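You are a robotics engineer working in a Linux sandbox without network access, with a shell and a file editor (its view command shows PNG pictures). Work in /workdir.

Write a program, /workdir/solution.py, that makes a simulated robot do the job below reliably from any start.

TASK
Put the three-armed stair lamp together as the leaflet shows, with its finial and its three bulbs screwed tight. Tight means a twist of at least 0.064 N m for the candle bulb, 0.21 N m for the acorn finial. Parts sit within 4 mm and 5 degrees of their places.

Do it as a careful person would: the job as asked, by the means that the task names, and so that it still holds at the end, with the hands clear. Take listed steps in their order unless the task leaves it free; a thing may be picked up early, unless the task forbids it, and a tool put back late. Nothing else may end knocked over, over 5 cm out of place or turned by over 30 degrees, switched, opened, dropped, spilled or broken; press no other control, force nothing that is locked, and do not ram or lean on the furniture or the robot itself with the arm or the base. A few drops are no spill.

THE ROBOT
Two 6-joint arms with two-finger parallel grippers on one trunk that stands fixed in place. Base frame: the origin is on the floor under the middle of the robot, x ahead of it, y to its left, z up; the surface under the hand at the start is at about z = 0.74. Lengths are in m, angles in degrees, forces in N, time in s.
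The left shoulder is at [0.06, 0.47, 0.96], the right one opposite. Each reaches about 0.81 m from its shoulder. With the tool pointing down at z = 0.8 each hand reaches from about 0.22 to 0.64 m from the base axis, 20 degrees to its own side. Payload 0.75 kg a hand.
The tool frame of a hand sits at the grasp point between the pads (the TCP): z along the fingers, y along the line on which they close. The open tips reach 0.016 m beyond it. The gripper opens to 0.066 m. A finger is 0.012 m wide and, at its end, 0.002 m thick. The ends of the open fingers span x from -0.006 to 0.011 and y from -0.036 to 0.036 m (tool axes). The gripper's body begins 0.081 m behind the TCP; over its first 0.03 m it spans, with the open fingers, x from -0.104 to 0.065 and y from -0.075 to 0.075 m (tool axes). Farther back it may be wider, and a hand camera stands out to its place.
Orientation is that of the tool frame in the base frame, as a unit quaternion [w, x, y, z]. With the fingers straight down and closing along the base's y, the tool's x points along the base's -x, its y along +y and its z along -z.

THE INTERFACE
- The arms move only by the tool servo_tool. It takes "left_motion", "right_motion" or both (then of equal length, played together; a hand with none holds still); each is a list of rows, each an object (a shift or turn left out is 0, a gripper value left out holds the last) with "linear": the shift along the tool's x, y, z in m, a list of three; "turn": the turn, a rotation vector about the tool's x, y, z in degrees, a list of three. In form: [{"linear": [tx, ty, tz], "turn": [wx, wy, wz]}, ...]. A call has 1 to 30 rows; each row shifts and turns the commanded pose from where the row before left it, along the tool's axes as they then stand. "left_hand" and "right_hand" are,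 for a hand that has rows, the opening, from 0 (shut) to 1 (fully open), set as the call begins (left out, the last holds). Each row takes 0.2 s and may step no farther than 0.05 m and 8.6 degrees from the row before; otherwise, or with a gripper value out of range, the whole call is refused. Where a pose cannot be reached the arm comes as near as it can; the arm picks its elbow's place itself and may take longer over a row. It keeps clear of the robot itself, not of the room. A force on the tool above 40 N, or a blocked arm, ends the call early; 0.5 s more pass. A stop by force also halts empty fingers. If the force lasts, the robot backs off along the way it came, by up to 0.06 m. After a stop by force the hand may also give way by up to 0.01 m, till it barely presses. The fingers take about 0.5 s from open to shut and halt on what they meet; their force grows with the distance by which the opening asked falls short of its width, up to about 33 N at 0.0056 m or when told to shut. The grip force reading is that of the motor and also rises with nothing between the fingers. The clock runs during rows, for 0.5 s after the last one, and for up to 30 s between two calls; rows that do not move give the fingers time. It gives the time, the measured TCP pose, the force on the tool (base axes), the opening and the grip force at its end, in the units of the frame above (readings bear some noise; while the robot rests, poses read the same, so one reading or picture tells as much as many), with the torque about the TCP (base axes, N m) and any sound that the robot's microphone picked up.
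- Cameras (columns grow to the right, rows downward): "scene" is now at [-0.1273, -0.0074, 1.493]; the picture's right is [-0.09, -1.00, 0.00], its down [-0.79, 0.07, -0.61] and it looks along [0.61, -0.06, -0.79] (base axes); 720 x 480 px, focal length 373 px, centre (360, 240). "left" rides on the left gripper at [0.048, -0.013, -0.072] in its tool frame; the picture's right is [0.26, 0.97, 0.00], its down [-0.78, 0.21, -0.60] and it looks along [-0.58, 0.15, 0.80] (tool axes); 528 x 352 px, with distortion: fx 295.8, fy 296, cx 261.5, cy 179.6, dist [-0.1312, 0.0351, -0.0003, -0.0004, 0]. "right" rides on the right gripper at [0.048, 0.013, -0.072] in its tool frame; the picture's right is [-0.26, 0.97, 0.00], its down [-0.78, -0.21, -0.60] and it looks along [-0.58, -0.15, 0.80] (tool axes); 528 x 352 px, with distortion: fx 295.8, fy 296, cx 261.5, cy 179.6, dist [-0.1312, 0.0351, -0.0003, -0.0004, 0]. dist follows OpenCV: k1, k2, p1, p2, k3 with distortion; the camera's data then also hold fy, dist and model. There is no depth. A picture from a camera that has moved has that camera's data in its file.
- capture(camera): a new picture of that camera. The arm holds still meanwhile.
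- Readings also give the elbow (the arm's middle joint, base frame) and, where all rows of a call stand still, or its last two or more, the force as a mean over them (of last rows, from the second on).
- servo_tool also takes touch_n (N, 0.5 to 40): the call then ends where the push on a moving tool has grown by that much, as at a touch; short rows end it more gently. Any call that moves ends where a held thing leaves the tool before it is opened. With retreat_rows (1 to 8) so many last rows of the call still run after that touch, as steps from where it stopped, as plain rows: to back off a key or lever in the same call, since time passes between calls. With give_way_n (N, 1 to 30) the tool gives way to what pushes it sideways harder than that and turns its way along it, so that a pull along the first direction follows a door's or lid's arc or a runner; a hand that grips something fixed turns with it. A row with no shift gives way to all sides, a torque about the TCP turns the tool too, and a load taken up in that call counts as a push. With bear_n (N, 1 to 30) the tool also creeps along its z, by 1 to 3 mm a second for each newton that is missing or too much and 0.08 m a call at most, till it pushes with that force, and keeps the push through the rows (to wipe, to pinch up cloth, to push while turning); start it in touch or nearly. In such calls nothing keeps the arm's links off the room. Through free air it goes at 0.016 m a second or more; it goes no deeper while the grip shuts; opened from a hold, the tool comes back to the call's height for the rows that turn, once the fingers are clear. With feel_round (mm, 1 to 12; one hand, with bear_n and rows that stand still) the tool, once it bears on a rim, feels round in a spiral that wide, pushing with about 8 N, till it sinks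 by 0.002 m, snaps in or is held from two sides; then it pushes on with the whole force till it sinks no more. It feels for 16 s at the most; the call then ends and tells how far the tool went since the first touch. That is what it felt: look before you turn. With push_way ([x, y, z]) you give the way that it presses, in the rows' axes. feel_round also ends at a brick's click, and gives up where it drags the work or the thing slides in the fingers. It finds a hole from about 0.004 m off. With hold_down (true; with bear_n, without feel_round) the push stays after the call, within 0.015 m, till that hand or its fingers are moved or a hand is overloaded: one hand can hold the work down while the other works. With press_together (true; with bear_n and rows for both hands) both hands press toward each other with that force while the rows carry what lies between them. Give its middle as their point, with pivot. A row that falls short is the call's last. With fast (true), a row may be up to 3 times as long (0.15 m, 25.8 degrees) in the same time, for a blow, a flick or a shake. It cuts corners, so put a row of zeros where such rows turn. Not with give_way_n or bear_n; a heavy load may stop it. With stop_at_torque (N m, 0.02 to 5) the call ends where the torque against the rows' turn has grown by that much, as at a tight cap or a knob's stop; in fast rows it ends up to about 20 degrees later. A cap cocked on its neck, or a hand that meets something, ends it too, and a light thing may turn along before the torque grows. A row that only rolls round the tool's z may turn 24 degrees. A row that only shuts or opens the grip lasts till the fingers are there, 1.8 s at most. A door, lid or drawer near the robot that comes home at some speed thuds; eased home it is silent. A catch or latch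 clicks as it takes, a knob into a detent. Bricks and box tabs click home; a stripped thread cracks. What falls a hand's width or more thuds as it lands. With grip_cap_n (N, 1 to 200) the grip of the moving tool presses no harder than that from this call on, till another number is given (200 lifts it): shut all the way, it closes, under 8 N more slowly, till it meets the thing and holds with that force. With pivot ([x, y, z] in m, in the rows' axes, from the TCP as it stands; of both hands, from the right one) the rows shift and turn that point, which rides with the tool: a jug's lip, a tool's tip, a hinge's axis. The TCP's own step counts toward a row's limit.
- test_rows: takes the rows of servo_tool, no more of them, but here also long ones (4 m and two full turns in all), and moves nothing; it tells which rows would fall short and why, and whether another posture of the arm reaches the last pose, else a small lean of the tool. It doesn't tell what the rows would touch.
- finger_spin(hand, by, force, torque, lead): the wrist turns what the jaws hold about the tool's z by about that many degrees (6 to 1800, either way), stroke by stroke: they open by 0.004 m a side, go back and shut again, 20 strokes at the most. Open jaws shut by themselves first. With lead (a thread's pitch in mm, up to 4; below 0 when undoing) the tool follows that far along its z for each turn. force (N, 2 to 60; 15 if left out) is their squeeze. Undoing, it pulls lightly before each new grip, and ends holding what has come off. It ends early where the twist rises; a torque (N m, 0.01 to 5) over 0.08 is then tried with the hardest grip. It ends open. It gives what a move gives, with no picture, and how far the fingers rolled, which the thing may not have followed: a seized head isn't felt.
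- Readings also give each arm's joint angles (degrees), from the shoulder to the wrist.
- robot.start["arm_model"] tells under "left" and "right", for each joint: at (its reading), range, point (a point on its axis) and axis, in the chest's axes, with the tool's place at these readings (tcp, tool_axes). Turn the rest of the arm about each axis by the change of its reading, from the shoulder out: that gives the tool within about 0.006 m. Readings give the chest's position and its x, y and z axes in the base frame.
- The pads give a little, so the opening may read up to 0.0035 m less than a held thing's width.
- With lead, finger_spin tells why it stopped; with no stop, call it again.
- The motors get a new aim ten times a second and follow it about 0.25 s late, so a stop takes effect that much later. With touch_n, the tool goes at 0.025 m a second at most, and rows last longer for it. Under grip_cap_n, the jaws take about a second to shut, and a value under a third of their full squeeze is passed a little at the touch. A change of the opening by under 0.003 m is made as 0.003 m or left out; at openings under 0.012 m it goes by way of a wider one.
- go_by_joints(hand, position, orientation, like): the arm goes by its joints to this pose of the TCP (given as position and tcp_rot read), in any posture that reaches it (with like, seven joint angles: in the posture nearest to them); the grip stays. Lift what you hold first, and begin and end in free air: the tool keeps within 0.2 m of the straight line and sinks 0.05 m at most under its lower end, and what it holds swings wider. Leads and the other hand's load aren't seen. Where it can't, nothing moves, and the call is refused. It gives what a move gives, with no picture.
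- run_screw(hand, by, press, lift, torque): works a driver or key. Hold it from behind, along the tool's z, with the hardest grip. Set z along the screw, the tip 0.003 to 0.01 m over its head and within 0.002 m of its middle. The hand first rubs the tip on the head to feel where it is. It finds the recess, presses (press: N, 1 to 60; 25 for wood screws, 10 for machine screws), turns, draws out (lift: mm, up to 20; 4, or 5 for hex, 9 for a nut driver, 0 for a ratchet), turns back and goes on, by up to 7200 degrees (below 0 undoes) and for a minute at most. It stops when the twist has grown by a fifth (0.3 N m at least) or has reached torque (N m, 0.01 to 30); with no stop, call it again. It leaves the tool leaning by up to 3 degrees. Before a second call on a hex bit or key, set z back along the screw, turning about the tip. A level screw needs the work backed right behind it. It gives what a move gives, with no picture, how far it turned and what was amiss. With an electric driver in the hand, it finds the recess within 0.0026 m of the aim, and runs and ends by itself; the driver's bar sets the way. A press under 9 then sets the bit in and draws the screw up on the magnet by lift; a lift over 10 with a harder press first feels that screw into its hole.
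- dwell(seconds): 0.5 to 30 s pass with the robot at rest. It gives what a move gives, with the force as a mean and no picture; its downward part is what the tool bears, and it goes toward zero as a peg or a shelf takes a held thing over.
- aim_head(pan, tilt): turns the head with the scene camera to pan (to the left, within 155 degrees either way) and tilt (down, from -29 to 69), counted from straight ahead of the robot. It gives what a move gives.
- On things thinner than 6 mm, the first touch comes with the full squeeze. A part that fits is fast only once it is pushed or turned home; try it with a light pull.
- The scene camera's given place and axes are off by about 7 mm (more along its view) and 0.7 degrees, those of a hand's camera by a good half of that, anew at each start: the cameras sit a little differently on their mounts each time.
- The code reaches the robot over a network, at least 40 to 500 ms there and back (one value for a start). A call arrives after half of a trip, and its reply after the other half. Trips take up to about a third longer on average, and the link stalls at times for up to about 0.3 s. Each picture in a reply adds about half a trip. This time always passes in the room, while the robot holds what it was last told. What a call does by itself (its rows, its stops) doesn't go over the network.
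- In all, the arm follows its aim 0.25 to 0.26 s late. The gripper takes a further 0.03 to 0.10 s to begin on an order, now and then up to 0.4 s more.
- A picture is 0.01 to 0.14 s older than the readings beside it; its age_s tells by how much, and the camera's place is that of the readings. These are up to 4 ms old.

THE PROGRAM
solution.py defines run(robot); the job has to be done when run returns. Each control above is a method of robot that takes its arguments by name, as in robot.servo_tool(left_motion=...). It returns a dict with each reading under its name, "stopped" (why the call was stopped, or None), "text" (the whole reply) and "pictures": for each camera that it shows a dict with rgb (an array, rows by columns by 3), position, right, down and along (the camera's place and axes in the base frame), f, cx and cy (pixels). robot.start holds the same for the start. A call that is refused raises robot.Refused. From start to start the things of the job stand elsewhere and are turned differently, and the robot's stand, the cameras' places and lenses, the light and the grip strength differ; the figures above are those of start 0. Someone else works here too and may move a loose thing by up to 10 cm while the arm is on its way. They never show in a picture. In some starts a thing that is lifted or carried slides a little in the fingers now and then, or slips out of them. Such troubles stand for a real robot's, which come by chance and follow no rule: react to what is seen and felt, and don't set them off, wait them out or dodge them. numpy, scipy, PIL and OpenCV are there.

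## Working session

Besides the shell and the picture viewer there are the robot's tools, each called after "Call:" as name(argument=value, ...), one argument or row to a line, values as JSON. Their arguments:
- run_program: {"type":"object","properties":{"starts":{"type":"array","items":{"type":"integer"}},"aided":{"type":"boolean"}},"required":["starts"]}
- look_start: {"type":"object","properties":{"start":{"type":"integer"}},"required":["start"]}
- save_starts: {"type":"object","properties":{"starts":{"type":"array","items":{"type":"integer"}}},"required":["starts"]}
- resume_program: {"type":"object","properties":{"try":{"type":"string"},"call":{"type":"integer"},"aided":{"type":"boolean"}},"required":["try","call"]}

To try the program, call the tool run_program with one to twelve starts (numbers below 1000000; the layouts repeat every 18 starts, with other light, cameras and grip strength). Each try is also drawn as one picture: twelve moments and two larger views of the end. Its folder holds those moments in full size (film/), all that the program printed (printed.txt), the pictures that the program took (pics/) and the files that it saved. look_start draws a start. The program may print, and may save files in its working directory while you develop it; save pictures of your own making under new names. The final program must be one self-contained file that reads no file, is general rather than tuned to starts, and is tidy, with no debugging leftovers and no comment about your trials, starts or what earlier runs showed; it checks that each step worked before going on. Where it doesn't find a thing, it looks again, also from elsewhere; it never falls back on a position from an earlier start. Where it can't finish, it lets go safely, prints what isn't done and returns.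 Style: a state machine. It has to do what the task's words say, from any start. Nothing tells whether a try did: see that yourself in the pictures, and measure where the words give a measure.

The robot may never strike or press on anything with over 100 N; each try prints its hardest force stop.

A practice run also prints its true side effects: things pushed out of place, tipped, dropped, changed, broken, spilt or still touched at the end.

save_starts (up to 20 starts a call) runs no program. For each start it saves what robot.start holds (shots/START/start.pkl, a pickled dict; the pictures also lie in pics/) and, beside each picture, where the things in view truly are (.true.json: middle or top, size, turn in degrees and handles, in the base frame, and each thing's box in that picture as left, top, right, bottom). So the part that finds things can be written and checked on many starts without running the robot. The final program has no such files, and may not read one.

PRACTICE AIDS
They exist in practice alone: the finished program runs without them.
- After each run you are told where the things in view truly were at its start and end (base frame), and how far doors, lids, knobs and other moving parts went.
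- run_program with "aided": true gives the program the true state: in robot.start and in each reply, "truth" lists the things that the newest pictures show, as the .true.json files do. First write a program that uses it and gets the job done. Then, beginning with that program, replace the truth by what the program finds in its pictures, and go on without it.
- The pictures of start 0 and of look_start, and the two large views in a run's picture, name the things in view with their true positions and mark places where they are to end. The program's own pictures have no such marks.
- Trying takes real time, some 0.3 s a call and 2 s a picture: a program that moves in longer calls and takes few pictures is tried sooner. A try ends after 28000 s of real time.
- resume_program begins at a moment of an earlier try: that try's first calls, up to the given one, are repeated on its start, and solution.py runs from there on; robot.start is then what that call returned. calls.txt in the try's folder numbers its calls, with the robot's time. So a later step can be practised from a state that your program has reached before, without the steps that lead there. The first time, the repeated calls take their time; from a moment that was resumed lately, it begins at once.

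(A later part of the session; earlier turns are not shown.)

```bash
cd /workdir && cat src/g_hand.py src/f_belief.py
```

```text
# ---------------------------------------------------------------- the hands

STIFFNESS = np.array([1.5, 5.5, 4.0, 1.2, 2.0, 0.25]) / DEG
FREE_TORQUE = np.array([1.0, 1.7, 2.0, 0.45, 1.6, 0.3])
PARKED = np.array([5, -25, 115, 0, 80, 0]) * DEG
STILL = {'linear': [0.0, 0.0, 0.0]}


def outreach(q):
    """How far the upper arm, the forearm and the hand each stand out level, away from the shoulder."""
    slope = q[1] + q[2]
    hand = np.sin(slope) * np.cos(q[4]) + np.cos(slope) * np.sin(q[4]) * np.cos(q[3])
    return UPPER_ARM * np.sin(q[1]) + ELBOW_OFFSET * np.cos(q[1]), FOREARM * np.sin(slope), WRIST_TO_TCP * hand


def usual_sag(q):
    """How far each joint hangs beyond its aim under the arm's weight."""
    upper, fore, hand = outreach(q)
    return np.array([0, 4 * upper + 1.1 * fore + 0.9 * hand, 2.2 * fore + 0.6 * hand, 0, 1.5 * hand, 0]) * DEG


def friction(q):
    """How far each joint trails its aim before it moves; for the shoulder, that grows with the arm's reach."""
    return np.array([0.25, 1.5 * max(sum(outreach(q)[:2]), 0.25), 0.43, 0.12, 0.1, 0.25]) * DEG


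def finger_section(z):
    """The limits x0, x1, y0, y1 of the finger on the +y side at depth z, y counted from its pad (mm)."""
    return np.array([-1.7, 8.2, -0.26, 1.32]) + (16 - z) / 56 * np.array([-19.4, 11.6, 5.16, 23.28])


def finger_balls():
    balls = [(x, 16, z, 14) for x in (-10, 5, 20) for z in (-53, -69)]
    for z in (15.2, 12, 8, 3, -3, -10, -18, -27, -38):
        x0, x1, y0, y1 = finger_section(z)
        r = (y1 - y0) / 2
        balls += [(x, y0 + r, z, r) for x in np.linspace(x0 + 0.8 * r, x1 - 0.8 * r, 3)]
    return np.array(balls) * MM


FINGER_BALLS = finger_balls()
BODY_BALLS = MM * np.array([(x, y, -96, 17) for x in (-9, 9) for y in range(-66, 67, 22)]
                           + [(x, y, z, 19) for x in (-92, -68) for y in (-10, 10) for z in (-114, -138)]
                           + [(53, -13, -85, 19), (53, 13, -85, 19), (33, 0, -100, 20), (-40, 0, -125, 22),
                              (0, 0, -130, 33), (0, 0, -165, 33), (0, 0, -200, 38)])


def gripper_balls(opening):
    """Balls (x, y, z, radius) that cover the gripper, in the tool frame."""
    finger = FINGER_BALLS + (0, opening / 2, 0, 0)
    return np.vstack([BODY_BALLS, finger, finger * (1, -1, 1, 1)])


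def limb_balls(frames):
    """Centres of seven balls along the forearm, from the elbow on, and of five along the upper arm."""
    return np.concatenate([apply(frames[2], np.outer(np.linspace(0, 0.26, 7), UP)),
                           apply(frames[1], np.outer(np.linspace(0.05, 0.3, 5), UP))], -2)


LIMB_RADII = np.r_[[0.04] * 5, [0.032] * 2, [0.045] * 5]


class Hand:
    """One arm: its readings, the errors in them, and the aim that its motors hold."""

    def __init__(self, belief, call, start, name):
        self.name, self.call = name, call
        self.side = 1 if name == 'left' else -1
        self.base = Body(belief, np.eye(4))
        self.base.loosen(0.15, 2, shift(*shoulder(self.side)))
        self.offset = Angles(belief, (1.2, 1.5, 1.5, 3, 3, 3))
        self.play = Angles(belief, (0.08, 0.08, 0.1, 0.15, 0.15, 0.15))
        self.q = None
        self.read(start)
        self.given_mount = inv(links(self.side, self.q)[-1]) @ from_picture(start['pictures'][name])
        self.camera = Body(belief, self.given_mount, self)
        self.camera.loosen(0.35, 3.5, self.camera.T)
        self.fingers = Body(belief, np.eye(4), self)
        self.sag, self.slack, self.aim = usual_sag(self.q), np.zeros(6), self.q - usual_sag(self.q)
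        self.load = None

    # -- where it is

    def read(self, reply):
        self.opening = reply[self.name + '_grip_width']
        self.take_reading(np.delete(reply[self.name + '_joint angles'], 2) * DEG, 0.03 * DEG,
                          from_reading(reply[self.name + '_position'], reply[self.name + '_tcp_rot']))
        force = np.array(reply[self.name + '_contact_force'])
        moment = reply[self.name + '_moment'] + np.cross(reply[self.name + '_position'], force)
        self.twist = -links(self.side, self.q)[-1][:3, 2] @ reply[self.name + '_moment']
        self.effort = np.abs(joint_twists(self.side, self.q).T @ np.r_[moment, force] / FREE_TORQUE).max()

    def read_picture(self, picture):
        self.take_reading(self.q, 0.3 * DEG, from_picture(picture) @ inv(self.given_mount))

    def take_reading(self, q, roughly, T):
        """Joint angles that agree best with the rounded angles q and the tool pose T."""
        F = links(self.side, q)[-1]
        scale = np.r_[[0.03 * DEG] * 3, [0.05 * MM] * 3]
        rows = np.vstack([adjoint(inv(F)) @ joint_twists(self.side, q) / scale[:, None], np.eye(6) / roughly])
        q = q + np.linalg.lstsq(rows, np.r_[untwist(inv(F) @ T) / scale, np.zeros(6)], rcond=None)[0]
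        if self.q is not None:
            self.play.fade(np.exp(-norm((q - self.q) * (1, 1, 1, 0.5, 0.5, 0.3)) / (30 * DEG)))
        self.q = q

    def frames(self, q):
        return [self.base.T @ f for f in links(self.side, q + self.offset.value + self.play.value)]

    @property
    def T(self):
        return self.frames(self.q)[-1]

    def jacobian(self):
        J = self.base.jacobian()
        joints = adjoint(self.base.T) @ joint_twists(self.side, self.q + self.offset.value + self.play.value)
        J[:, self.offset.slot] = J[:, self.play.slot] = joints
        return J

    def postures(self, T):
        """The joint readings at which the tool truly has these poses."""
        return postures(self.side, inv(self.base.T) @ T) - self.offset.value - self.play.value

    def posture_near(self, T, q):
        return nearest(self.postures(T), q)

    def balls(self):
        frames, gripper = self.frames(self.q), gripper_balls(self.opening)
        return np.vstack([apply(frames[-1], gripper[:, :3]), limb_balls(frames)]), np.r_[gripper[:, 3], LIMB_RADII]

    # -- moving

    @property
    def rest(self):
        """The posture in which the arm would stand if it touched nothing."""
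        return self.aim + self.sag - self.slack

    def lead(self, q):
        """The aim that takes the joints to a posture against their sag and friction."""
        return q - self.sag + np.clip(self.slack + 40 * (q - self.rest), -friction(q), friction(q))

    def note_aim(self, aim):
        self.slack = np.clip(self.slack + aim - self.aim, -friction(aim), friction(aim))
        self.aim = aim

    def learn_sag(self):
        usual = usual_sag(self.q)
        self.sag = np.clip(self.q + self.slack - self.aim, usual - 3 * DEG, usual + 3 * DEG)

    def arrive_freely(self):
        """After a move through free air the joints should bear no more than their friction."""
        if self.effort > 2.2:
            raise Trouble(f'the {self.name} hand has run into something')
        self.learn_sag()

    def lose_aim(self):
        """After a stop the robot aims at where it stands."""
        self.slack, self.aim = np.zeros(6), self.q

    def jump(self, q):
        """Goes by the joints to a posture, through free air. The joints may swing past their aims and stick there."""
        self.sag = usual_sag(q)
        aim = self.lead(q)
        T = links(self.side, aim)[-1]
        try:
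            reply = self.call('go_by_joints', hand=self.name, position=T[:3, 3].tolist(),
                              orientation=np.roll(Rotation.from_matrix(T[:3, :3]).as_quat(), 1).tolist(),
                              like=np.insert(aim / DEG, 2, 0).tolist())
            self.note_aim(aim)
        except Refusal:
            count = 2 + int(np.abs(aim - self.aim).sum() / (4 * DEG))
            reply = self.send([self.row_to(step) for step in np.linspace(self.aim, aim, count)[1:]] + [STILL])
        if reply['stopped'] or np.abs(self.q - q).max() > 6 * DEG:
            self.lose_aim()
            raise Trouble(f'the {self.name} arm did not get where it was sent: {reply["stopped"]}')
        self.slack = np.clip(self.aim + self.sag - self.q, -1.5 * friction(q), 1.5 * friction(q))
        self.arrive_freely()

    def row_to(self, aim):
        step = inv(links(self.side, self.aim)[-1]) @ links(self.side, aim)[-1]
        self.note_aim(aim)
        return {'linear': step[:3, 3].round(7).tolist(), 'turn': (log(step[:3, :3]) / DEG).round(4).tolist()}

    def send(self, rows, **more):
        for first in range(0, len(rows), 30):
            try:
                reply = self.call('servo_tool', **{self.name + '_motion': rows[first:first + 30]}, **more)
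                if reply['stopped']:
                    raise Trouble(f'the {self.name} hand was stopped: {reply["stopped"]}')
            except Trouble:
                self.lose_aim()
                raise
        return reply

    def give(self, point, force):
        """How far the joints have to be aimed beyond their posture for a point of the tool to push with a force."""
        return np.r_[np.cross(apply(self.T, point), force), force] @ joint_twists(self.side, self.q) / STIFFNESS

    def follow(self, poses, free=True, gives=0):
        """Takes the tool through poses that lie a row apart."""
        path = [self.rest]
        for T in poses:
            path.append(self.posture_near(T, path[-1]))
        if np.isnan(path).any() or np.abs(np.diff(path, axis=0)).max() > 25 * DEG:
            raise Trouble(f'the {self.name} arm cannot follow that path')
        self.send([self.row_to(self.lead(q)) for q in np.array(path[1:]) + gives] + [STILL])
        if free:
            self.arrive_freely()

    def glide(self, goal, pace=20 * MM, free=True, point=(0, 0, 0)):
        """Turns the tool to a pose while a point of it goes along a straight line, at most pace per row."""
        start, goal = self.frames(self.rest)[-1] @ shift(*point), goal @ shift(*point)
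        distance, angle = gap(start, goal)
        count = int(max(np.ceil(distance / pace), np.ceil(angle / min(5 * DEG, pace / 0.12)), 1))
        self.follow([blend(start, goal, (k + 1) / count) @ inv(shift(*point)) for k in range(count)], free)

    def slide(self, point, path, free=True):
        """Takes a point of the tool through nearby places without turning the aim, which would unsettle the wrist."""
        rows = []
        for goal in path:
            aimed, here = links(self.side, self.aim)[-1], apply(self.frames(self.rest)[-1], point)
            per_shift = np.linalg.solve(joint_twists(self.side, self.aim), np.eye(6)[:, 3:])
            moves = (adjoint(shift(*-here)) @ joint_twists(self.side, self.rest + self.offset.value))[3:]
            d, most = np.zeros(3), friction(self.aim)
            for _ in range(200):
                wanted = self.slack + per_shift @ d
                turn = wanted - np.clip(wanted, -most, most)
                d = np.clip(d + 0.4 * (goal - here - moves @ turn), -26 * MM, 26 * MM)
            aim = nearest(postures(self.side, moved(aimed, d)), self.aim)
            if np.isnan(aim).any():
                break
            rows.append(self.row_to(aim))
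        self.send(rows + [STILL, STILL])
        if len(rows) < len(path):
            raise Trouble(f'the {self.name} arm is at the end of its reach')
        if free:
            self.arrive_freely()

    def slide_to(self, point, goal, pace=4 * MM, free=True):
        here = apply(self.frames(self.rest)[-1], point)
        self.slide(point, np.linspace(here, goal, 2 + int(norm(goal - here) / pace))[1:], free)

    @property
    def unrolled(self):
        """The clockwise roll that takes the last joint to the middle of its range."""
        return self.side * self.aim[5]

    def roll(self, angle, sink=0.0, pace=23 * DEG, **more):
        """Turns the tool about its own axis, clockwise as seen from the wrist, while it sinks along it."""
        count, rows = 1 + int(abs(angle) / pace), []
        for _ in range(count):
            T = links(self.side, self.aim)[-1] @ shift(z=sink / count) @ rz(angle / count)
            rows.append(self.row_to(nearest(postures(self.side, T), self.aim)))
        self.send(rows + [STILL], **more)

    def settle(self, goal, point=(0, 0, 0), within=0.6 * MM, tries=5):
        """Brings the tool to a pose, judged at a point of it."""
        for attempt in range(tries):
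            off = apply(goal, point) - apply(self.T, point)
            if gap(self.T, goal)[1] > 1.0 * DEG * (1 + attempt / 4) or norm(off) > 6 * MM:
                self.glide(goal, 8 * MM)
            elif norm(off * (1, 1, 0.6)) > within:
                self.slide_to(point, apply(goal, point))

    def relax(self):
        """Takes the strain out of an arm that presses on something."""
        aim = self.q - self.sag
        self.send([self.row_to(self.aim + (aim - self.aim) / left) for left in (3, 2, 1)])
        self.slack = np.zeros(6)

    def set_opening(self, opening, squeeze=5):
        """Opens the fingers so wide, or, given 0, shuts them with so many newtons."""
        part = float(np.clip(opening / FULL_OPENING, 0, 1))
        self.send([STILL] * (3 if part else 7), **{self.name + '_hand': part}, grip_cap_n=200 if part else squeeze)


# ---------------------------------------------------------------- what is believed, and how firmly

class Belief:
    """A Kalman filter over the errors of arms, cameras and things. Each owner has six entries in it."""

    SIZE = 6 * 32

    def __init__(self):
        self.owners = []
        self.P = np.zeros((self.SIZE, self.SIZE))

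    def enrol(self, owner):
        self.owners.append(owner)
        return slice(6 * len(self.owners) - 6, 6 * len(self.owners))

    def surprise(self, H, values, noise):
        return float(values @ np.linalg.solve(H @ self.P @ H.T + noise, values))

    def update(self, H, values, noise):
        HP = H @ self.P
        gain = np.linalg.solve(HP @ H.T + noise, HP).T
        self.P -= gain @ HP
        self.P = (self.P + self.P.T) / 2
        for owner, step in zip(self.owners, (gain @ values).reshape(-1, 6)):
            owner.correct(step)

    def fade(self, slot, kept):
        self.P[slot] *= kept
        self.P[:, slot] *= kept


class Angles:
    """Errors of an arm's six joints."""

    def __init__(self, belief, degrees):
        self.belief, self.slot = belief, belief.enrol(self)
        self.value, self.variance = np.zeros(6), np.diag((np.array(degrees) * DEG) ** 2)
        belief.P[self.slot, self.slot] = self.variance

    def correct(self, step):
        self.value = self.value + step

    def fade(self, kept):
        self.value = self.value * kept
        self.belief.fade(self.slot, kept)
        self.belief.P[self.slot, self.slot] += (1 - kept ** 2) * self.variance


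class Body:
    """Something with an uncertain pose on a parent: a hand, another body, or None for the room."""

    def __init__(self, belief, local, parent=None):
        self.belief, self.slot = belief, belief.enrol(self)
        self.local, self.parent = local, parent

    @property
    def T(self):
        return self.local if self.parent is None else self.parent.T @ self.local

    def jacobian(self):
        """Its small step in the base frame, per entry of the belief."""
        J = np.zeros((6, Belief.SIZE)) if self.parent is None else self.parent.jacobian()
        J[:, self.slot] += adjoint(self.T)
        return J

    def against(self, other):
        """Its small step in its own frame as seen from another, per entry of the belief."""
        return adjoint(inv(self.T)) @ (self.jacobian() - (0 if other is None else other.jacobian()))

    def correct(self, step):
        self.local = self.local @ twist(step)

    def covariance(self, degrees, millimetres, frame):
        """The covariance, in its own frame, of turns and shifts of these sizes along a frame's axes."""
        root = adjoint(inv(self.T) @ frame) * np.r_[np.ones(3) * degrees * DEG, np.ones(3) * millimetres * MM]
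        return root @ root.T

    def loosen(self, degrees, millimetres, frame):
        self.belief.P[self.slot, self.slot] += self.covariance(degrees, millimetres, frame)

    def put(self, local, parent=None):
        """Sets the pose anew, as certain and unrelated to all else."""
        self.local, self.parent = local, parent
        self.belief.fade(self.slot, 0)

    def pass_to(self, parent):
        """Changes the parent; the pose and what is known about it stay."""
        J, P, T = self.against(parent), self.belief.P, self.T
        P[self.slot] = J @ P
        P[:, self.slot] = P @ J.T
        self.local, self.parent = T if parent is None else inv(parent.T) @ T, parent

    def pull(self, goal, degrees, millimetres, frame, other=None):
        """Takes in that it lies at the goal pose, this closely along a frame's axes, as seen from another."""
        error = np.r_[np.ones(3) * degrees * DEG, np.ones(3) * millimetres * MM]
        H = adjoint(inv(frame) @ self.T) @ self.against(other)
        self.belief.update(H, untwist(inv(frame) @ goal @ inv(self.T) @ frame), np.diag(error ** 2))


class Thing(Body):
    """A part of the lamp, a holder or the leaflet."""

    def __init__(self, belief, kind):
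        super().__init__(belief, np.eye(4))
        self.kind, self.shape = kind, kind.shape
        self.known = self.checked = self.done = False
        self.misses = self.troubles = self.turns = 0
        self.seat = self.grip = None

    @property
    def place(self):
        return Place(self.local, self.parent, self.seat.depth if self.seat else 0.0, gate=0.0)

    @property
    def in_lamp(self):
        return self.known and self.seat is not None and self.seat.in_lamp

    @property
    def is_loose(self):
        return self.kind.is_part and self.kind.name != 'foot' and not self.in_lamp

    @property
    def may_lie_otherwise(self):
        """Whether it is a small part on the table, whose ends and rests look alike from some sides."""
        return self.seat is None and self.kind.name in ('finial', 'column', 'bulb')

    @property
    def doubtful(self):
        """Whether it needs a close look: a part that has had none, or a thing that pictures keep missing."""
        return (self.kind.is_part and not self.checked) or (self.misses >= 3 and not self.in_lamp)

    @property
    def spins_idly(self):
        """Whether a screwed part has been given far more turns than its thread has."""
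        return (self.turns - 2.5) * self.kind.lead * MM > 1.5 * self.kind.thread

    @property
    def held_firmly(self):
        """Whether it is a lamp arm held by the flats of its block, where it can sink but not turn."""
        return self.grip is not None and self.grip[0] < -60 * MM

    def take_seat(self, off=np.eye(4)):
        """Takes it that the thing stands in its seat, or just this far off it."""
        self.put(self.seat.local @ off, self.seat.parent)
        self.loosen(0.5, 0.5, self.T)

    def plays(self):
        """Covariances of ever larger moves that it may have made unnoticed."""
        if self.held_firmly:
            return [self.covariance(0, size * UP, self.T) for size in (0.5, 2, 5)]
        if self.grip is not None:
            frame = pose(self.parent.T[:3, :3], apply(self.T, self.grip))
            return [self.covariance(size * np.array([0.4, 1, 0.4]), size * np.array([0.4, 0.1, 0.4]), frame)
                    for size in (2, 6, 15)]
        if self.kind.name in ('foot', 'arm holder', 'bulb holder'):
            return [self.covariance(1.5 * size * UP, size * (1 - UP), self.level_frame) for size in (1, 4)]
        if self.done:
            return [self.covariance(0.5, 0.5, self.level_frame)]
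        return [self.covariance(degrees, millimetres, self.level_frame)
                for degrees, millimetres in ((1, 1), (np.array([3, 3, 6]), 4))]

    @property
    def middle(self):
        return apply(self.T, self.shape.centre)

    @property
    def level_frame(self):
        return shift(*self.middle)
```

```bash
cd /workdir && cat src/h_world.py; python3 dev/brief.py 027_start92 | cut -c1-220
```

```text
# ---------------------------------------------------------------- the robot among the things

class Head:
    """The scene camera's pose as the robot gives it."""

    def __init__(self, picture):
        self.T = from_picture(picture)

    @staticmethod
    def jacobian():
        return np.zeros((6, Belief.SIZE))


class World:
    """All that is known about the robot and the table, kept up to date from pictures."""

    SEEN = 0.5

    def __init__(self, robot):
        self.robot, self.belief, self.rng = robot, Belief(), np.random.default_rng(0)
        self.kinds, self.open_fingers = catalogue(), Shape(finger_solids())
        self.free_room = Shape([Lathe([(0, 0), (160, 0), (160, 150), (0, 150)], BRASS)], 8 * MM)
        self.hands = [Hand(self.belief, self.call, robot.start, name) for name in ('left', 'right')]
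        self.head = Head(robot.start['pictures']['scene'])
        self.eye = Body(self.belief, np.eye(4), self.head)
        self.eye.loosen(0.6, (5, 5, 9), self.eye.T)
        self.things = [Thing(self.belief, kind) for kind in self.kinds.values() for _ in range(kind.count)]
        self.table_colours, self.table_sides, self.mirages = {}, None, []
        self.reserved, self.to_come = [], []

    def call(self, tool, **arguments):
        try:
            reply = getattr(self.robot, tool)(**arguments)
        except self.robot.Refused as refusal:
            raise Refusal(f'{tool} was refused: {refusal}') from None
        if 'left_position' in reply:
            for hand in self.hands:
                hand.read(reply)
        return reply

    def all(self, name):
        return [thing for thing in self.things if thing.kind.name == name]

    def known(self, but=()):
        return [thing for thing in self.things if thing.known and thing not in but]

    def on_table(self, points):
        """How far each point (x, y) lies inside the table's edge."""
        return -(points @ self.table_sides[:, :2].T + self.table_sides[:, 2]).max(-1)

    # -- looking

    def find_table(self, view):
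        """Takes the table's outline from the green that a view from the head shows."""
        green = cv2.morphologyEx((view.share[..., GREEN] > 0.6).astype(np.uint8), cv2.MORPH_OPEN, np.ones((5, 5)))
        _, patches, sizes, _ = cv2.connectedComponentsWithStats(green)
        pixels = np.argwhere(patches == 1 + np.argmax(sizes[1:, cv2.CC_STAT_AREA]))[:, ::-1]
        outline = cv2.convexHull(pixels.astype(np.int32))[:, 0]
        self.table_sides = ConvexHull(view.on_level(outline, TABLE_Z)[:, :2]).equations

    def table_in(self, view):
        """The pixels of a view that look down on the table, well inside its edge."""
        pixels = np.mgrid[0:view.width:4, 0:view.height:4].T
        inside = self.on_table(view.on_level(pixels, TABLE_Z)[..., :2]) > 15 * MM
        return cv2.resize(inside.astype(np.uint8), (view.width, view.height), interpolation=cv2.INTER_NEAREST) > 0

    def picture(self, hand=None):
        """A new view from a hand's camera, or from the head."""
        name, camera = (hand.name, hand.camera) if hand else ('scene', self.eye)
        picture = self.call('capture', camera=name)['pictures'][name]
        if hand:
            hand.read_picture(picture)
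        else:
            self.head.T = from_picture(picture)
        colour = table_colour(picture['rgb'])
        if colour is not None or name not in self.table_colours:
            self.table_colours[name] = np.array([137.0, 150.0, 124.0]) if colour is None else colour
        view = View(picture, camera.T, self.table_colours[name])
        view.camera = camera
        return view

    def mask_robot(self, view):
        view.robot_depth[:] = 9
        for hand in self.hands:
            if view.camera is not hand.camera:
                for centre, radius in zip(*hand.balls()):
                    view.hide_behind(centre + CUBE * (0.85 * radius + 4 * MM), 1)
                continue
            depths = np.arange(16, -65, -4)
            sections = [[(x, y + hand.opening / MM / 2, z) for x in s[:2] for y in s[2:]]
                        for z, s in zip(depths, map(finger_section, depths))]
            for mirror in (1, -1):
                for piece in zip(sections, sections[1:]):
                    view.hide_behind(apply(hand.T, np.vstack(piece) * (MM, mirror * MM, MM)), 3)

    def find_fingers(self, hand, view):
        """Measures how the camera sits on the hand, from the open fingers in its picture."""
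        relation = hand.fingers.against(hand.camera)
        spread = relation @ self.belief.P @ relation.T
        fit = best_fit(view, self.open_fingers, hand.T, spread, [], False, self.rng)
        if fit is None or fit.support < 0.4:
            return False
        self.belief.update(fit.rows @ relation, fit.values, fit.noise())
        view.T = hand.camera.T
        return True

    def in_front_of(self, view, thing, T):
        """The known things that may hide parts of a thing at pose T."""
        eye, middle = view.T[:3, 3], apply(T, thing.shape.centre)
        way, found = unit(middle - eye), []
        for other in self.known(but=[thing]):
            to = other.middle - eye
            if norm(to - way * np.clip(to @ way, 0, norm(middle - eye))) < other.shape.radius + thing.shape.radius:
                found.append((other.shape, other.T))
        return found

    def measure(self, view, thing, thorough):
        """Fits a thing near where it is believed to be, and learns from that.

        Gives True if it is there, False if it is not, and None if this view cannot tell.
        """
        relation, others = thing.against(view.camera), self.in_front_of(view, thing, thing.T)
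        spread, fit, play, merit = relation @ self.belief.P @ relation.T, None, None, -1
        for k, wider in enumerate(thing.plays()[:3 if thorough else 1]):
            tried = best_fit(view, thing.shape, thing.T, spread + wider, others, thing.kind.is_round, self.rng)
            if tried is None:
                return None
            if tried.support * min(1, tried.edges / max((fit or tried).edges, 1) + 0.2) - 0.025 * k > merit:
                fit, play, merit = tried, wider, tried.support - 0.025 * k
        note_fit(self, view, thing, fit)
        if fit.support < self.SEEN or fit.edges < 20:
            return False if fit.support < 0.35 and fit.edges >= 30 else None
        if self.belief.surprise(fit.rows @ relation, fit.values, fit.noise()) > 25:
            if fit.support < 0.6:
                return None
            self.belief.P[thing.slot, thing.slot] += play + np.outer(fit.step, fit.step)
        self.learn(view, thing, fit)
        return True

    def learn(self, view, thing, fit):
        self.belief.update(fit.rows @ thing.against(view.camera), fit.values, fit.noise())
        view.T = view.camera.T
        if thing.kind.name == 'foot' and not any(arm.in_lamp or arm.grip is not None for arm in self.all('arm')):
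            turn, margin = pocket_turn(view, thing.T)
            if abs(turn) > 5 * DEG and margin > 0.03:
                say('pockets turned', turn / DEG, margin)
                thing.local = thing.local @ rz(turn)
                thing.loosen(3 * UP, 0, thing.T)

    def look(self, hand=None, first=()):
        """Takes a picture and measures all that it shows; gives the view, with the outcome for each thing."""
        view = self.picture(hand)
        self.mask_robot(view)
        sizes = {}
        for thing in self.known():
            middle = apply(inv(view.T), thing.middle)
            size = view.focal[0] * thing.shape.radius / norm(middle)
            outside = np.abs(view.project(middle) - view.middle) - view.middle
            if middle[2] > 0 and outside.max() < size and (hand is None or norm(middle) < 0.45 or thing in first):
                sizes[thing] = size
        view.outcome = {}
        for thing in sorted(sizes, key=lambda t: (t.kind.name == 'leaflet', t.parent is not None, t in first, -sizes[t])):
            view.outcome[thing] = seen = self.measure(view, thing, thing in first)
            if seen is not None:
                thing.misses = 0 if seen else thing.misses + 1
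        return view

    # -- keeping clear

    @staticmethod
    def gaps(centres, radii, obstacles, limit):
        """For each set of balls, its least distance from the obstacles (shape, pose), up to limit."""
        least = np.full(len(centres), limit)
        for shape, T in obstacles:
            offset = centres - apply(T, shape.centre)
            near = np.einsum('kni,kni->kn', offset, offset) < (shape.radius + radii + limit) ** 2
            sets, balls = np.nonzero(near)
            if len(sets):
                np.minimum.at(least, sets, shape.distance(apply(inv(T), centres[sets, balls])) - radii[balls])
        return least

    def obstacles(self, but=()):
        return [(thing.shape, thing.T) for thing in self.known(but)]

    def clearance(self, hand, q, opening, obstacles, limit=30 * MM, others=True, floor=TABLE_Z):
        """For each posture, how far the hand and arm stay from the table, the obstacles and the rest of the robot."""
        frames, gripper = hand.frames(q), gripper_balls(opening)
        limb = limb_balls(frames)
        centres = np.concatenate([apply(frames[-1], gripper[:, :3]), limb], 1)
        radii = np.r_[gripper[:, 3], LIMB_RADII]
        padded = radii + np.where(radii > 16 * MM, 4 * MM, 0)
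        lowest = (centres[..., 2] - 2 * padded + radii).min(1)
        least = np.minimum(self.gaps(centres, padded, obstacles, limit), lowest - floor)
        bench = np.maximum(centres[:, :len(gripper), 0] - 0.195, centres[:, :len(gripper), 2] - 0.84)
        least = np.minimum(least, (bench - padded[:len(gripper)]).min(1))
        body = centres[:, :len(BODY_BALLS) - 3, None]
        own = np.linalg.norm(body - limb[:, None], axis=3) - BODY_BALLS[:-3, 3, None] - (LIMB_RADII - 10 * MM)
        least = np.minimum(least, np.where(own.min((1, 2)) < 0, -1, 1))
        if others:
            there, sizes = self.other(hand).balls()
            big, large = radii > 10 * MM, sizes > 10 * MM
            apart = np.linalg.norm(centres[:, big, None] - there[large], axis=3) - radii[big, None] - sizes[large]
            least = np.minimum(least, apart.min((1, 2)) - 40 * MM)
        return least

    def load_clearance(self, thing, poses, obstacles, limit=30 * MM):
        points = apply(poses, thing.shape.skin[:250])
        least = self.gaps(points, np.zeros(points.shape[1]), obstacles, limit)
        return np.minimum(least, points[..., 2].min(1) - TABLE_Z)

    def other(self, hand):
        return self.hands[1 - self.hands.index(hand)]

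    # -- travelling

    @property
    def safe_level(self):
        """The height to keep above: while the place of a part is in doubt, it may stand anywhere."""
        return TABLE_Z + 65 * MM * any(thing.kind.is_part and not thing.checked for thing in self.things)

    def room_at(self, hand, q):
        """How far the hand and its load stay from all else; a load also keeps in from the table's edge."""
        obstacles = self.obstacles(but=[hand.load])
        room = self.clearance(hand, q, hand.opening, obstacles, floor=self.safe_level)
        if hand.load:
            poses = hand.frames(q)[-1] @ hand.load.local
            inside = self.on_table(apply(poses, hand.load.shape.centre[None])[:, 0, :2])
            room = np.min([room, self.load_clearance(hand.load, poses, obstacles), 0.3 * inside], 0)
        return room

    def route(self, hand, goal, margin):
        """Postures that lead to the goal by straight moves of the joints, clear of everything and as low as may be."""
        def between(a, b):
            return np.linspace(a, b, 2 + int(np.abs((b - a) * (0.6, 0.6, 0.5, 0.25, 0.25, 0.12)).sum() / (12 * MM)))

        def free(a, b):
            q = between(a, b)
            tips = hand.frames(q)[-1][:, :3, 3]
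            away = np.linalg.norm(tips[:, None] - tips[[0, -1]], axis=2)
            need = np.minimum(margin, (self.room_at(hand, q[[0, -1]]) - 3 * MM + 0.2 * away).min(1))
            return all((self.room_at(hand, q[k::3]) >= need[k::3]).all() for k in range(min(3, len(q))))

        def raised(q, height):
            for inward in (0, 0.3, 0.7):
                T = hand.frames(q)[-1]
                back = unit((shoulder(hand.side) - T[:3, 3]) * (1, 1, 0))
                higher = hand.posture_near(moved(T, height * (UP + inward * back)), q)
                if within_limits(higher):
                    return higher
            return q

        def exits(q):
            """The posture itself and those straight above it that can be reached from it, by height."""
            found, least = {0: q}, min(self.room_at(hand, q[None])[0], margin) - 3 * MM
            for height in (0.03, 0.06, 0.1, 0.15, 0.22):
                room = self.room_at(hand, between(q, raised(q, height)))
                if room.min() >= least and room[-1] > margin / 2:
                    found[height] = raised(q, height)
            return found

        if free(hand.q, goal):
            return [goal]
        ups, downs = exits(hand.q), exits(goal)
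        for up, down in sorted(((up, down) for up in ups for down in downs), key=lambda pair: sum(pair) + max(pair)):
            a, b = ups[up], downs[down]
            over = raised((a + b) / 2, 0.06)
            for stops in [[a, b]] + [[a, over, b]] * bool(self.room_at(hand, over[None])[0] > margin):
                if all(free(p, q) for p, q in zip(stops, stops[1:])):
                    return stops[not up:] + [goal] * bool(down)
        trees = [[[hand.q] * bool(up) + [a] for up, a in ups.items()],
                 [[goal] * bool(down) + [b] for down, b in downs.items()]]
        for _ in range(150):
            base = raised(hand.q + self.rng.uniform() * (goal - hand.q), self.rng.uniform(0.02, 0.25))
            q = np.clip(base + self.rng.normal(0, (12, 8, 8, 12, 12, 30)) * DEG, JOINT_LOW, JOINT_HIGH)
            if self.room_at(hand, q[None])[0] < margin:
                continue
            joined = []
            for tree in trees:
                nearest = sorted(tree, key=lambda branch: norm(branch[-1] - q))[:2]
                joined.append(next((branch + [q] for branch in nearest if free(branch[-1], q)), None))
                tree += [joined[-1]] if joined[-1] else []
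            if all(joined):
                return joined[0][1:] + joined[1][-2::-1]
        return None

    def travel(self, hand, goal):
        """Takes a hand through free air to a posture."""
        stops = self.route(hand, goal, 22 * MM) or self.route(hand, goal, 10 * MM)
        if stops is None:
            raise Trouble(f'no free way for the {hand.name} hand')
        for before, stop in zip([hand.q] + stops, stops):
            legs = int(np.ceil(np.abs((stop - before) * (1, 1, 1, 0.5, 0.7, 0.3)).max() / (40 * DEG)))
            for leg in range(1, legs + 1):
                q = before + (stop - before) * leg / legs
                if leg == legs or abs(q[4]) > 8 * DEG:
                    hand.jump(q)

    def park(self, hand):
        """Takes a hand out of the other's way and out of the head's view."""
        if np.abs(hand.q - PARKED).max() > 8 * DEG:
            self.travel(hand, PARKED)

    def viewpoints(self, hand, point, but=()):
        """Postures from which a hand's camera has a point in view between its fingers, as (cost, hand, posture)."""
        yaw, pitch, distance = np.meshgrid(np.arange(0, 360, 22.5) * DEG, np.array([-15, 0, 15, 30, 45]) * DEG,
                                           (0.19, 0.24, 0.3))
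        tools, distance = tool_facing(yaw.ravel(), pitch.ravel()), distance.ravel()
        cameras = tools @ hand.camera.local
        sight = cameras[:, :3, :3] @ unit((0.03 * hand.side, -0.17, 1))
        eyes = point - distance[:, None] * sight
        tools[:, :3, 3] = eyes - cameras[:, :3, 3]
        q = hand.postures(tools)[:, 0]
        cost = 0.3 * strain(q) + 25 * distance + (np.arccos(-sight[:, 2]) / (15 * DEG) - 2.2) ** 2 + 0.2 * np.abs(q - hand.q).sum(1)
        live = np.flatnonzero(np.isfinite(cost))
        room = self.clearance(hand, q[live], FULL_OPENING, self.obstacles(), others=False, floor=self.safe_level)
        live = live[room > 25 * MM]
        for shape, T in self.obstacles(but):
            into = inv(T)
            cost[live] += 5 * shape.blocks(np.tile(apply(into, point), (len(live), 1)), apply(into, eyes[live]), 0.01)
        return [(cost[k], hand, q[k]) for k in live]

    def go_and_see(self, point, but=(), vary=0):
        """Takes the camera that is best placed for it to a view of a point; gives its hand, or None."""
        views = [view for hand in self.hands for view in self.viewpoints(hand, point, but)]
        views.sort(key=lambda view: view[0] + self.rng.uniform(0, 2 * min(vary, 3)))
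        for _, hand, q in views[:4]:
            self.park(self.other(hand))
            if self.route(hand, q, 22 * MM):
                self.travel(hand, q)
                if hand.opening < FULL_OPENING - 4 * MM:
                    hand.set_opening(FULL_OPENING)
                return hand
        return None

== 027_start92 997 [survey 22]
81 site [340. 90.] cost 17.51 False ['arm', 'bulb', 'bulb']
81 bulb 11 r p82 y0 c0.57 ->None(349,-361) c0.43 relT  lean 86/86
111 site [340. 90.] cost 12.03 False ['arm', 'bulb']
111 bulb 13 r p98 y0 c0.91 ->None(443,-320) c0.76 relT  lean 85/86
142 site [340. 90.] cost 9.53 False ['arm']
142 arm 7 l p-30 y90 c0.31 ->None(447,592) c0.43 relT  lean 56/57
172 site [340. 90.] cost 7.03 False []
172 foot 3 l p30 y300 c0.34 !!190 the left hand was stopped: stopped in row 5 (left hand): the h
196 site [372.71 88.82] cost 9.02 True []
196 arm 9 l p25 y180 c2.36 !!201 the arm is not where it was
209 site [372.45 88.84] cost 5.97 True []
209 arm 9 l p20 y180 c0.56 ->foot(276,139) c2.97 relF [-0.5 2.79 13.38] lean 1/2
248 arm 9 l p25 y180 c1.1 push [3.88 -3.91 1.75]
264 arm 8 l p-30 y0 c3.47 ->foot(465,146) c4.13 relT [1.23 0.98 -3.02] lean 1/2
294 arm 8 l p20 y180 c0.71 push [0.87 -3.02 1.2 ]
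310 arm 7 l p20 y180 c4.45 ->foot(377,-20) c4.61 relT [1.76 0.12 12.93] lean 3/2 !!345 the arm does not sit in its place
346 arm 7 l p-38 y285 c1.35 ->None(528,547) c0.57 relT  lean 56/57
380 arm 7 l p25 y180 c4.68 ->foot(377,-20) c6.0 !!444 the arm does not find its way in ->foot(377,-19) c7.39 !!500 the arm does not find its way in !!502 the arm cannot be set down as it is held !!504 the arm cannot be s
528 arm 7 l p-52 y255 c0.37 ->None(490,477) c2.1 relT  lean 56/57
554 arm 7 l p20 y180 c5.49 ->foot(377,-18) c6.71 !!625 the arm does not find its way in ->foot(384,-21) c7.13 !!682 the arm does not find its way in !!684 the arm cannot be set down as it is held !!686 the arm cannot be 
713 arm 7 l p20 y180 c12.82 ->foot(388,-22) c7.96 relF [-0.13 0.21 13.6 ] lean 2/2
788 arm 7 r p25 y180 c1.64 push [1.41 3.93 2.01]
803 cover 10 l p0 y345 c0.0 !!810 the cover is not where it was
818 cover 10 l p-22 y30 c0.24 ->foot(378,85) c0.51 relT [-0.77 2.44 5.83] lean 3/0 !!858 the cover does not sit in its place
859 cover 10 l p22 y240 c0.3 ->foot(379,85) c0.53 relT [0.03 0.22 1.4 ] lean 0/0
900 column 14 l p0 y15 c0.0 ->foot(379,85) c0.0 relT [0.54 -0.71 1.75] lean 1/0
947 finial 15 r p82 y0 c0.73 ->None(332,-187) c0.64 relT  lean 89/90
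979 finial 15 r p52 y0 c1.01 ->foot(379,85) c1.25 !!992 the right arm did not get where it was sent: stopped (right ha
```

```bash
cd /workdir && python3 dev/lg.py 027_start92 172 212 | cut -c1-260; echo ....; python3 dev/lg.py 027_start92 310 346 | cut -c1-260; echo ...; python3 dev/lg.py 027_start92 979 997 | cut -c1-300
```

```text
172 STATE choose_job
172 site [340.  90.] cost 7.03 False []
172 STATE take
172 take foot 3 left pitch 30.0 yaw 300.0 cost 0.34 [ 46.39  37.62  79.97 -17.12  33.46  25.13]
180 settled [-0.01  0.02  0.01 -0.89 -0.09  0.3 ]
181 grip 7.6 7.6
181 STATE slide_foot
181 drag [-160.62   21.04   -0.  ] 30.62 [-4.2  3.6  2.9]
183 drag [-138.03    8.77   -0.  ] 30.33 [ 8.9 -5.  -4.2]
185 drag [-107.08    0.92   -0.  ] 31.39 [ 9.8 -3.3 -4.5]
187 drag [-74.55  -0.65  -0.  ] 32.35 [ 9.4 -1.7 -5. ]
189 drag [-39.86   0.6   -0.  ] 32.28 [ 8.5 -1.9 -7.2]
190 TROUBLE the left hand was stopped: stopped in row 5 (left hand): the held thing left the tool; the commanded pose is now the measured one
190 STATE recover
193 STATE choose_job
193 STATE inspect
196 find foot 3 0.95 [372.66  88.81 833.97]
196 STATE choose_job
196 site [372.71  88.82] cost 9.02 True []
196 STATE take
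196 take arm 9 left pitch 25.0 yaw 180.0 cost 2.36 [   7.93   31.46  106.3    33.45   47.4  -116.01]
201 TROUBLE the arm is not where it was
201 STATE recover
202 STATE choose_job
202 STATE inspect
205 find arm 9 0.5 [458.25 387.27 770.38]
205 find arm 9 0.5 [461.29 386.81 770.52]
207 find arm 9 0.48 [462.94 386.72 770.97]
207 find arm 9 0.74 [493.25 440.04 771.19]
207 STATE choose_job
207 STATE inspect
209 find arm 9 0.79 [493.39 440.42 770.5 ]
209 STATE choose_job
209 site [372.45  88.84] cost 5.97 True []
209 STATE take
209 take arm 9 left pitch 20.0 yaw 180.0 cost 0.56 [  6.82  32.28 102.86 -28.26  30.63  57.95]
....
310 STATE choose_job
310 STATE take
310 take arm 7 left pitch 20.0 yaw 180.0 cost 4.45 [-29.62  51.09  84.69  54.28  67.92 -55.92]
317 settled [ 0.13 -0.4   0.12  0.49  0.1  -0.58]
318 grip 15.2 15.6
320 in hand [-6.   -0.39  0.02 -0.66  3.82  0.69] sag [-0.04  1.59  0.26 -0.48 -0.05  0.02]
320 STATE set_down
320 put arm on foot [376.97 -20.1  857.6 ] cost 4.61 [ 57.53  53.41  46.78 -13.17  96.35 147.99]
327   seen [ 0.8  -2.25 43.22] virtual [ 2.91 -1.4  46.13] tilt [-0.3   0.32 -0.43] F [-0.17  0.71  0.3 ] e 0.4
329   seen [ 1.01 -3.51 31.89] virtual [ 0.92 -3.13 31.74] tilt [-9.14 -8.37 -0.26] F [ 6.02  2.97 -2.2 ] e 0.8
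333   hover [ 3.05 -3.74 23.07] virtual [ 3.05 -3.73 23.07] tilt [-8.62 -9.07  0.  ] F [1.48 2.15 0.3 ] e 0.6
334   pressed [ 4.12 -3.03 19.81] virtual [ 3.01 -2.99 17.32] tilt [-8.33 -9.54 -0.21] F [2.99 2.29 6.2 ] e 2.0
335   borne [ 0.4  -1.69 19.87] virtual [-7.8   7.12 15.83] tilt [-9.03 -9.1  -0.54] F [ 7.28 -0.58 -0.9 ] e 2.4
336   borne [ 0.66 -1.14 19.15] virtual [-9.87  8.47 15.8 ] tilt [-8.77 -9.19 -0.07] F [ 7.1  -0.17  6.2 ] e 2.2
337   borne [ 0.26 -0.16 10.28] virtual [-1.43 -2.84  7.54] tilt [ 0.1  -0.25  0.1 ] F [2.18 2.02 6.3 ] e 2.1
338   pressed [ 0.1  -0.18 10.5 ] virtual [-0.03 -0.03  9.01] tilt [-0.83  0.78 -0.46] F [-6.39 -4.96  2.2 ] e 1.0
339   borne [ 0.66 -0.13  9.83] virtual [-0.48 -0.77  7.75] tilt [-0.56 -1.59 -0.15] F [3.35 1.38 6.9 ] e 2.3
340   seen [ 1.12 -0.08  9.58] virtual [ 0.01 -0.37  7.53] tilt [-0.54 -1.57 -0.11] F [3.35 1.38 6.9 ] e 2.3
340 STATE let_go
345 released True [ 1.76  0.12 12.93] 3.14 [([0.377, 0.014, 0.823], -88.0, 2, [0.789, 0.858])]
345 TROUBLE the arm does not sit in its place
345 STATE recover
346 STATE choose_job
346 STATE take
346 take arm 7 left pitch -37.5 yaw 285.0 cost 1.35 [ 70.43  50.47  54.88 -40.33  72.58 -82.89]
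...
979 STATE choose_job
979 STATE take
979 take finial 15 right pitch 52.5 yaw 0.0 cost 1.01 [ 25.09  38.88 102.69  44.27  59.2   40.35]
983 revise finial 0.9 0.9 1.0
988 settled [ 1.05  0.55  0.27  0.1  -0.66  0.05]
989 grip 28.0 28.6
991 in hand [ 0.09 -0.73  0.98 -0.07 -0.02  0.14] sag [ 0.03  1.17  0.57 -0.27 -0.42 -0.01]
991 STATE set_down
991 put finial on foot [378.64  84.96 915.93] cost 1.25 [ 66.36  32.88  79.84 -49.1   28.78  65.19]
992 TROUBLE the right arm did not get where it was sent: stopped (right hand): the held thing left the tool; the commanded pose is now the measured one
992 STATE recover
995 STATE choose_job
```

```bash
cd /workdir && python3 dev/lg.py 027_start92 818 860 -f | cut -c1-240 | tail -70
```

```text
818 STATE take
818 take cover 10 left pitch -22.5 yaw 30.0 cost 0.24 [ -8.54  21.66 128.84   7.17  50.29  11.66]
821   fit column#14 s0.85 n146 [ 0.3 -0.3  0.   0.6  0.4  0.3] sig [ 0.2  0.2 20.   1.   0.7  0.5]
821   fit cover#10 s0.89 n263 [-0.1 -0.   0.  -0.2 -0.3  0.3] sig [ 0.2  0.2 20.   0.6  0.7  0.5]
823   fit column#14 s0.77 n180 [ 0.3 -0.4 -0.  -0.4 -0.   0.1] sig [ 0.1  0.2 20.   0.5  0.4  0.4]
823   fit cover#10 s0.87 n279 [-0.1 -0.   0.  -0.1  0.  -0. ] sig [ 0.2  0.2 20.   0.4  0.4  0.4]
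825 settled [ 0.09  0.04  0.17 -0.07  0.   -0.14]
826 grip 22.4 25.0
828   fit column#14 s0.75 n152 [ 0.4 -0.5 -0.  -0.1  0.   0.4] sig [ 0.2  0.2 20.   0.8  0.5  0.4]
828   fit cover#10 s0.82 n219 [ 0.2 -0.2 -0.   2.7  1.7  0.2] sig [ 1.9  1.5 20.1  0.6  0.5  0.5]
828 in hand [ 0.52 -0.41  0.12  2.29  1.49  0.18] sag [ 0.06  1.26  0.16 -0.06 -0.28 -0.22]
828 STATE set_down
828 put cover on foot [378.17  85.15 827.92] cost 0.51 [42.62 34.43 81.53 22.99 63.59 81.75]
832   fit arm holder#1 s0.73 n249 [-0.  -0.   0.2 -0.4 -0.8 -0.2] sig [0.2 0.2 0.2 1.4 1.3 0.9]
832   fit bulb holder#2 s0.92 n50 [ 0.1  0.   0.   0.3  1.5 -0.8] sig [0.1 0.1 0.2 1.2 0.7 1.2]
832   fit arm#7 s0.69 n154 [-0.8 -0.2  0.3  0.3 -0.7 -0.9] sig [0.4 0.4 0.3 0.6 0.5 0.7]
832   fit arm#9 s0.68 n179 [-0.3 -0.3 -0.2 -0.2  0.5 -0.2] sig [0.1 0.1 0.1 0.3 0.4 0.5]
832   fit arm#8 s0.56 n40 [ 0.1 -0.1 -0.1  0.5  0.   0.2] sig [0.1 0.1 0.1 0.2 0.3 0.5]
832   fit cover#10 s0.72 n224 [-0.4  0.4 -0.   0.3  0.4 -0.1] sig [ 0.9  0.8 20.1  0.2  0.3  0.4]
832   fit leaflet#0 s0.75 n43 [ 0.1  0.1 -0.1 -0.1 -0.  -0. ] sig [0.2 0.3 0.3 1.2 1.  1. ]
832   seen [ -2.77   0.89 123.83] virtual [ -2.74   1.63 123.66] tilt [ 0.22  0.28 -0.44] F [-1.12  5.27 -2.  ] e 0.9
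834   fit arm holder#1 s0.74 n228 [-0.  -0.  -0.1 -0.2 -0.8  0.2] sig [0.1 0.1 0.1 0.6 0.5 0.5]
834   fit bulb holder#2 s0.95 n44 [ 0.   0.   0.1  0.1  0.6 -0.1] sig [0.1 0.1 0.1 0.6 0.4 0.7]
834   fit arm#7 s0.74 n144 [-0.4 -0.3  0.2  0.1 -0.8 -0.1] sig [0.3 0.3 0.3 0.4 0.4 0.6]
834   fit arm#9 s0.65 n222 [-0.6 -0.2 -0.1 -0.3  0.3 -0.1] sig [0.1 0.1 0.1 0.3 0.3 0.4]
834   fit arm#8 s0.52 n63 [-0.  -0.  -0.   0.3  0.1  0.1] sig [0.1 0.1 0.1 0.2 0.3 0.4]
834   fit cover#10 s0.79 n224 [ 0.   0.1 -0.   0.2  0.2 -0.2] sig [ 0.6  0.5 20.1  0.2  0.2  0.3]
834   fit leaflet#0 s0.75 n41 [ 0.1 -0.  -0.1  0.1 -0.   0. ] sig [0.2 0.3 0.3 1.2 0.9 0.9]
834   seen [ -1.21  -1.25 111.19] virtual [ -1.08  -1.11 111.41] tilt [ 0.11  0.05 -0.54] F [ 0.26 -0.32  0.1 ] e 0.2
840   hover [  0.27  -0.33 103.26] virtual [  0.41  -0.23 103.26] tilt [0.7  0.27 0.2 ] F [ 0.53 -1.93 -0.9 ] e 0.3
841   pressed [ 0.18 -0.07 97.62] virtual [ 0.14  0.08 96.69] tilt [0.68 0.23 0.67] F [ 1.05 -2.57 -0.5 ] e 0.5
842   fit arm holder#1 s0.70 n237 [-0.  -0.  -0.  -0.4 -0.7  0.2] sig [0.1 0.1 0.1 0.7 0.7 0.5]
842   fit foot#3 s0.92 n46 [ 0.   0.   0.   0.2  0.4 -0.1] sig [0.1 0.1 0.1 0.4 0.4 0.5]
842   fit arm#7 s0.73 n125 [-0.1 -0.2  0.2  0.  -0.5 -0. ] sig [0.3 0.3 0.3 0.4 0.4 0.6]
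842   fit arm#9 s0.66 n235 [-0.4 -0.1 -0.1 -0.3  0.3  0. ] sig [0.1 0.1 0.1 0.3 0.3 0.4]
842   fit arm#8 s0.58 n52 [ 0.1 -0.1 -0.   0.3  0.2  0.3] sig [0.1 0.1 0.1 0.2 0.3 0.4]
842   fit cover#10 s0.78 n222 [ 0.   0.  -0.   0.1  0.1 -0.2] sig [ 1.7  1.4 20.1  0.3  0.4  0.4]
842   fit leaflet#0 s0.68 n27 [ 0.1 -0.  -0.1  0.1 -0.   0. ] sig [0.2 0.3 0.3 1.1 1.  0.9]
842   seen [ 0.1   0.12 97.23] virtual [ 0.24  0.09 96.49] tilt [0.73 0.19 0.6 ] F [ 1.05 -2.57 -0.5 ] e 0.5
843   pressed [-0.02  0.19 89.96] virtual [ 0.13  0.07 90.23] tilt [0.51 0.06 0.67] F [ 0.11 -2.48 -0.4 ] e 0.3
844   pressed [-0.21  0.49 82.63] virtual [ 0.12  0.06 82.97] tilt [ 0.21 -0.12  0.73] F [ 0.21 -0.54 -0.3 ] e 0.1
845   pressed [-0.25  0.33 68.41] virtual [ 0.1   0.06 68.6 ] tilt [ 0.12 -0.15  0.79] F [-0.05 -0.72  0.8 ] e 0.2
846   pressed [-0.36  0.09 54.1 ] virtual [ 0.08  0.05 54.39] tilt [ 0.13 -0.14  0.85] F [ 0.05 -0.42 -0.6 ] e 0.2
847   pressed [-0.37  0.3  40.39] virtual [ 0.06  0.03 40.08] tilt [ 0.04 -0.21  1.02] F [ 0.13 -0.98  0.3 ] e 0.2
848   pressed [-0.37  0.11 27.79] virtual [ 0.04  0.02 26.37] tilt [ 0.05 -0.16  1.08] F [ 0.79 -0.61 -0.  ] e 0.4
849   pressed [-0.38  0.15 13.58] virtual [ 0.02  0.01 13.77] tilt [ 0.17 -0.12  1.15] F [ 0.14  0.02 -0.6 ] e 0.2
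850   pressed [-0.28  0.14  7.27] virtual [ 0.01 -0.    6.57] tilt [ 0.05 -0.2   1.14] F [ 0.1 -0.2 -1.1] e 0.3
851   pressed [-0.62  0.35  1.44] virtual [-0.   -0.01  0.27] tilt [ 0.03 -0.2   1.17] F [ 1.08 -0.57  3.1 ] e 0.9
852   pressed [-0.81  0.02  1.36] virtual [-0.01 -0.01 -3.  ] tilt [-0.1  -0.13  1.19] F [1.28 0.67 5.  ] e 1.4
853   fit arm holder#1 s0.64 n218 [ 0.   0.  -0.1  0.3 -0.6 -0.5] sig [0.1 0.2 0.2 0.9 0.8 0.7]
853   fit foot#3 s0.77 n219 [ 0.2 -0.   4.5  0.3 -0.1  0.1] sig [0.1 0.1 0.2 0.4 0.4 0.6]
853   fit arm#7 s0.20 n62 [-0.1  0.1 -1.8 -3.1 -1.  -0. ] sig [0.3 0.3 1.1 1.3 0.4 0.5]
853   fit arm#9 s0.27 n401 [-0.8  0.4 -3.   1.3  3.5 -0.3] sig [0.1 0.1 1.  0.5 1.4 0.3]
853   fit arm#8 s0.28 n122 [ 0.   0.1  0.8 -0.5  1.2  0.5] sig [0.1 0.1 1.  1.  0.9 0.3]
853   fit cover#10 s0.73 n178 [ 0.6  0.3  0.  -0.   0.1 -0.4] sig [ 0.9  0.8 20.1  0.2  0.2  0.3]
853   seen [-0.21  0.51  0.59] virtual [ 0.47  0.76 -3.43] tilt [ 0.11 -0.23 -5.78] F [1.36 0.53 4.99] e 1.4
853 STATE let_go
858   fit foot#3 s0.70 n232 [-0.1  0.1 -4.2  0.1  0.6 -0.3] sig [0.1 0.1 1.  0.7 0.6 0.6]
858   fit arm holder#1 s0.69 n342 [ 0.  -0.1  0.   0.  -0.3  0.4] sig [0.1 0.1 0.1 0.6 0.5 0.5]
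858   fit arm#7 s0.28 n51 [-0.2  0.5 -1.2 -0.3  0.1  0.1] sig [0.3 0.3 0.7 0.9 0.4 0.6]
858   fit arm#8 s0.32 n268 [-0.   0.5 -0.7  0.5 -1.7 -0.4] sig [0.1 0.1 0.6 0.6 0.7 0.4]
858   fit arm#9 s0.33 n330 [-0.  -0.4 -1.1  0.7  1.  -0.3] sig [0.1 0.1 0.6 0.4 0.8 0.4]
858   fit cover#10 s0.65 n247 [ 0.3  2.5  0.   0.7 -0.3  5.4] sig [ 1.6  1.6 20.2  1.5  1.5  1.6]
858   fit leaflet#0 s1.00 n15 [ 0.  -0.  -0.   0.1 -0.   0. ] sig [0.2 0.3 0.3 1.1 1.1 0.9]
858 released True [-0.77  2.44  5.83] 2.8 [([0.379, 0.085, 0.842], -13.0, 0, [0.828, 0.856])]
858 TROUBLE the cover does not sit in its place
858 STATE recover
859 STATE choose_job
859 STATE take
859 take cover 10 left pitch 22.5 yaw 240.0 cost 0.3 [ 43.95  28.37  90.87  21.64  51.22 -67.59]
```

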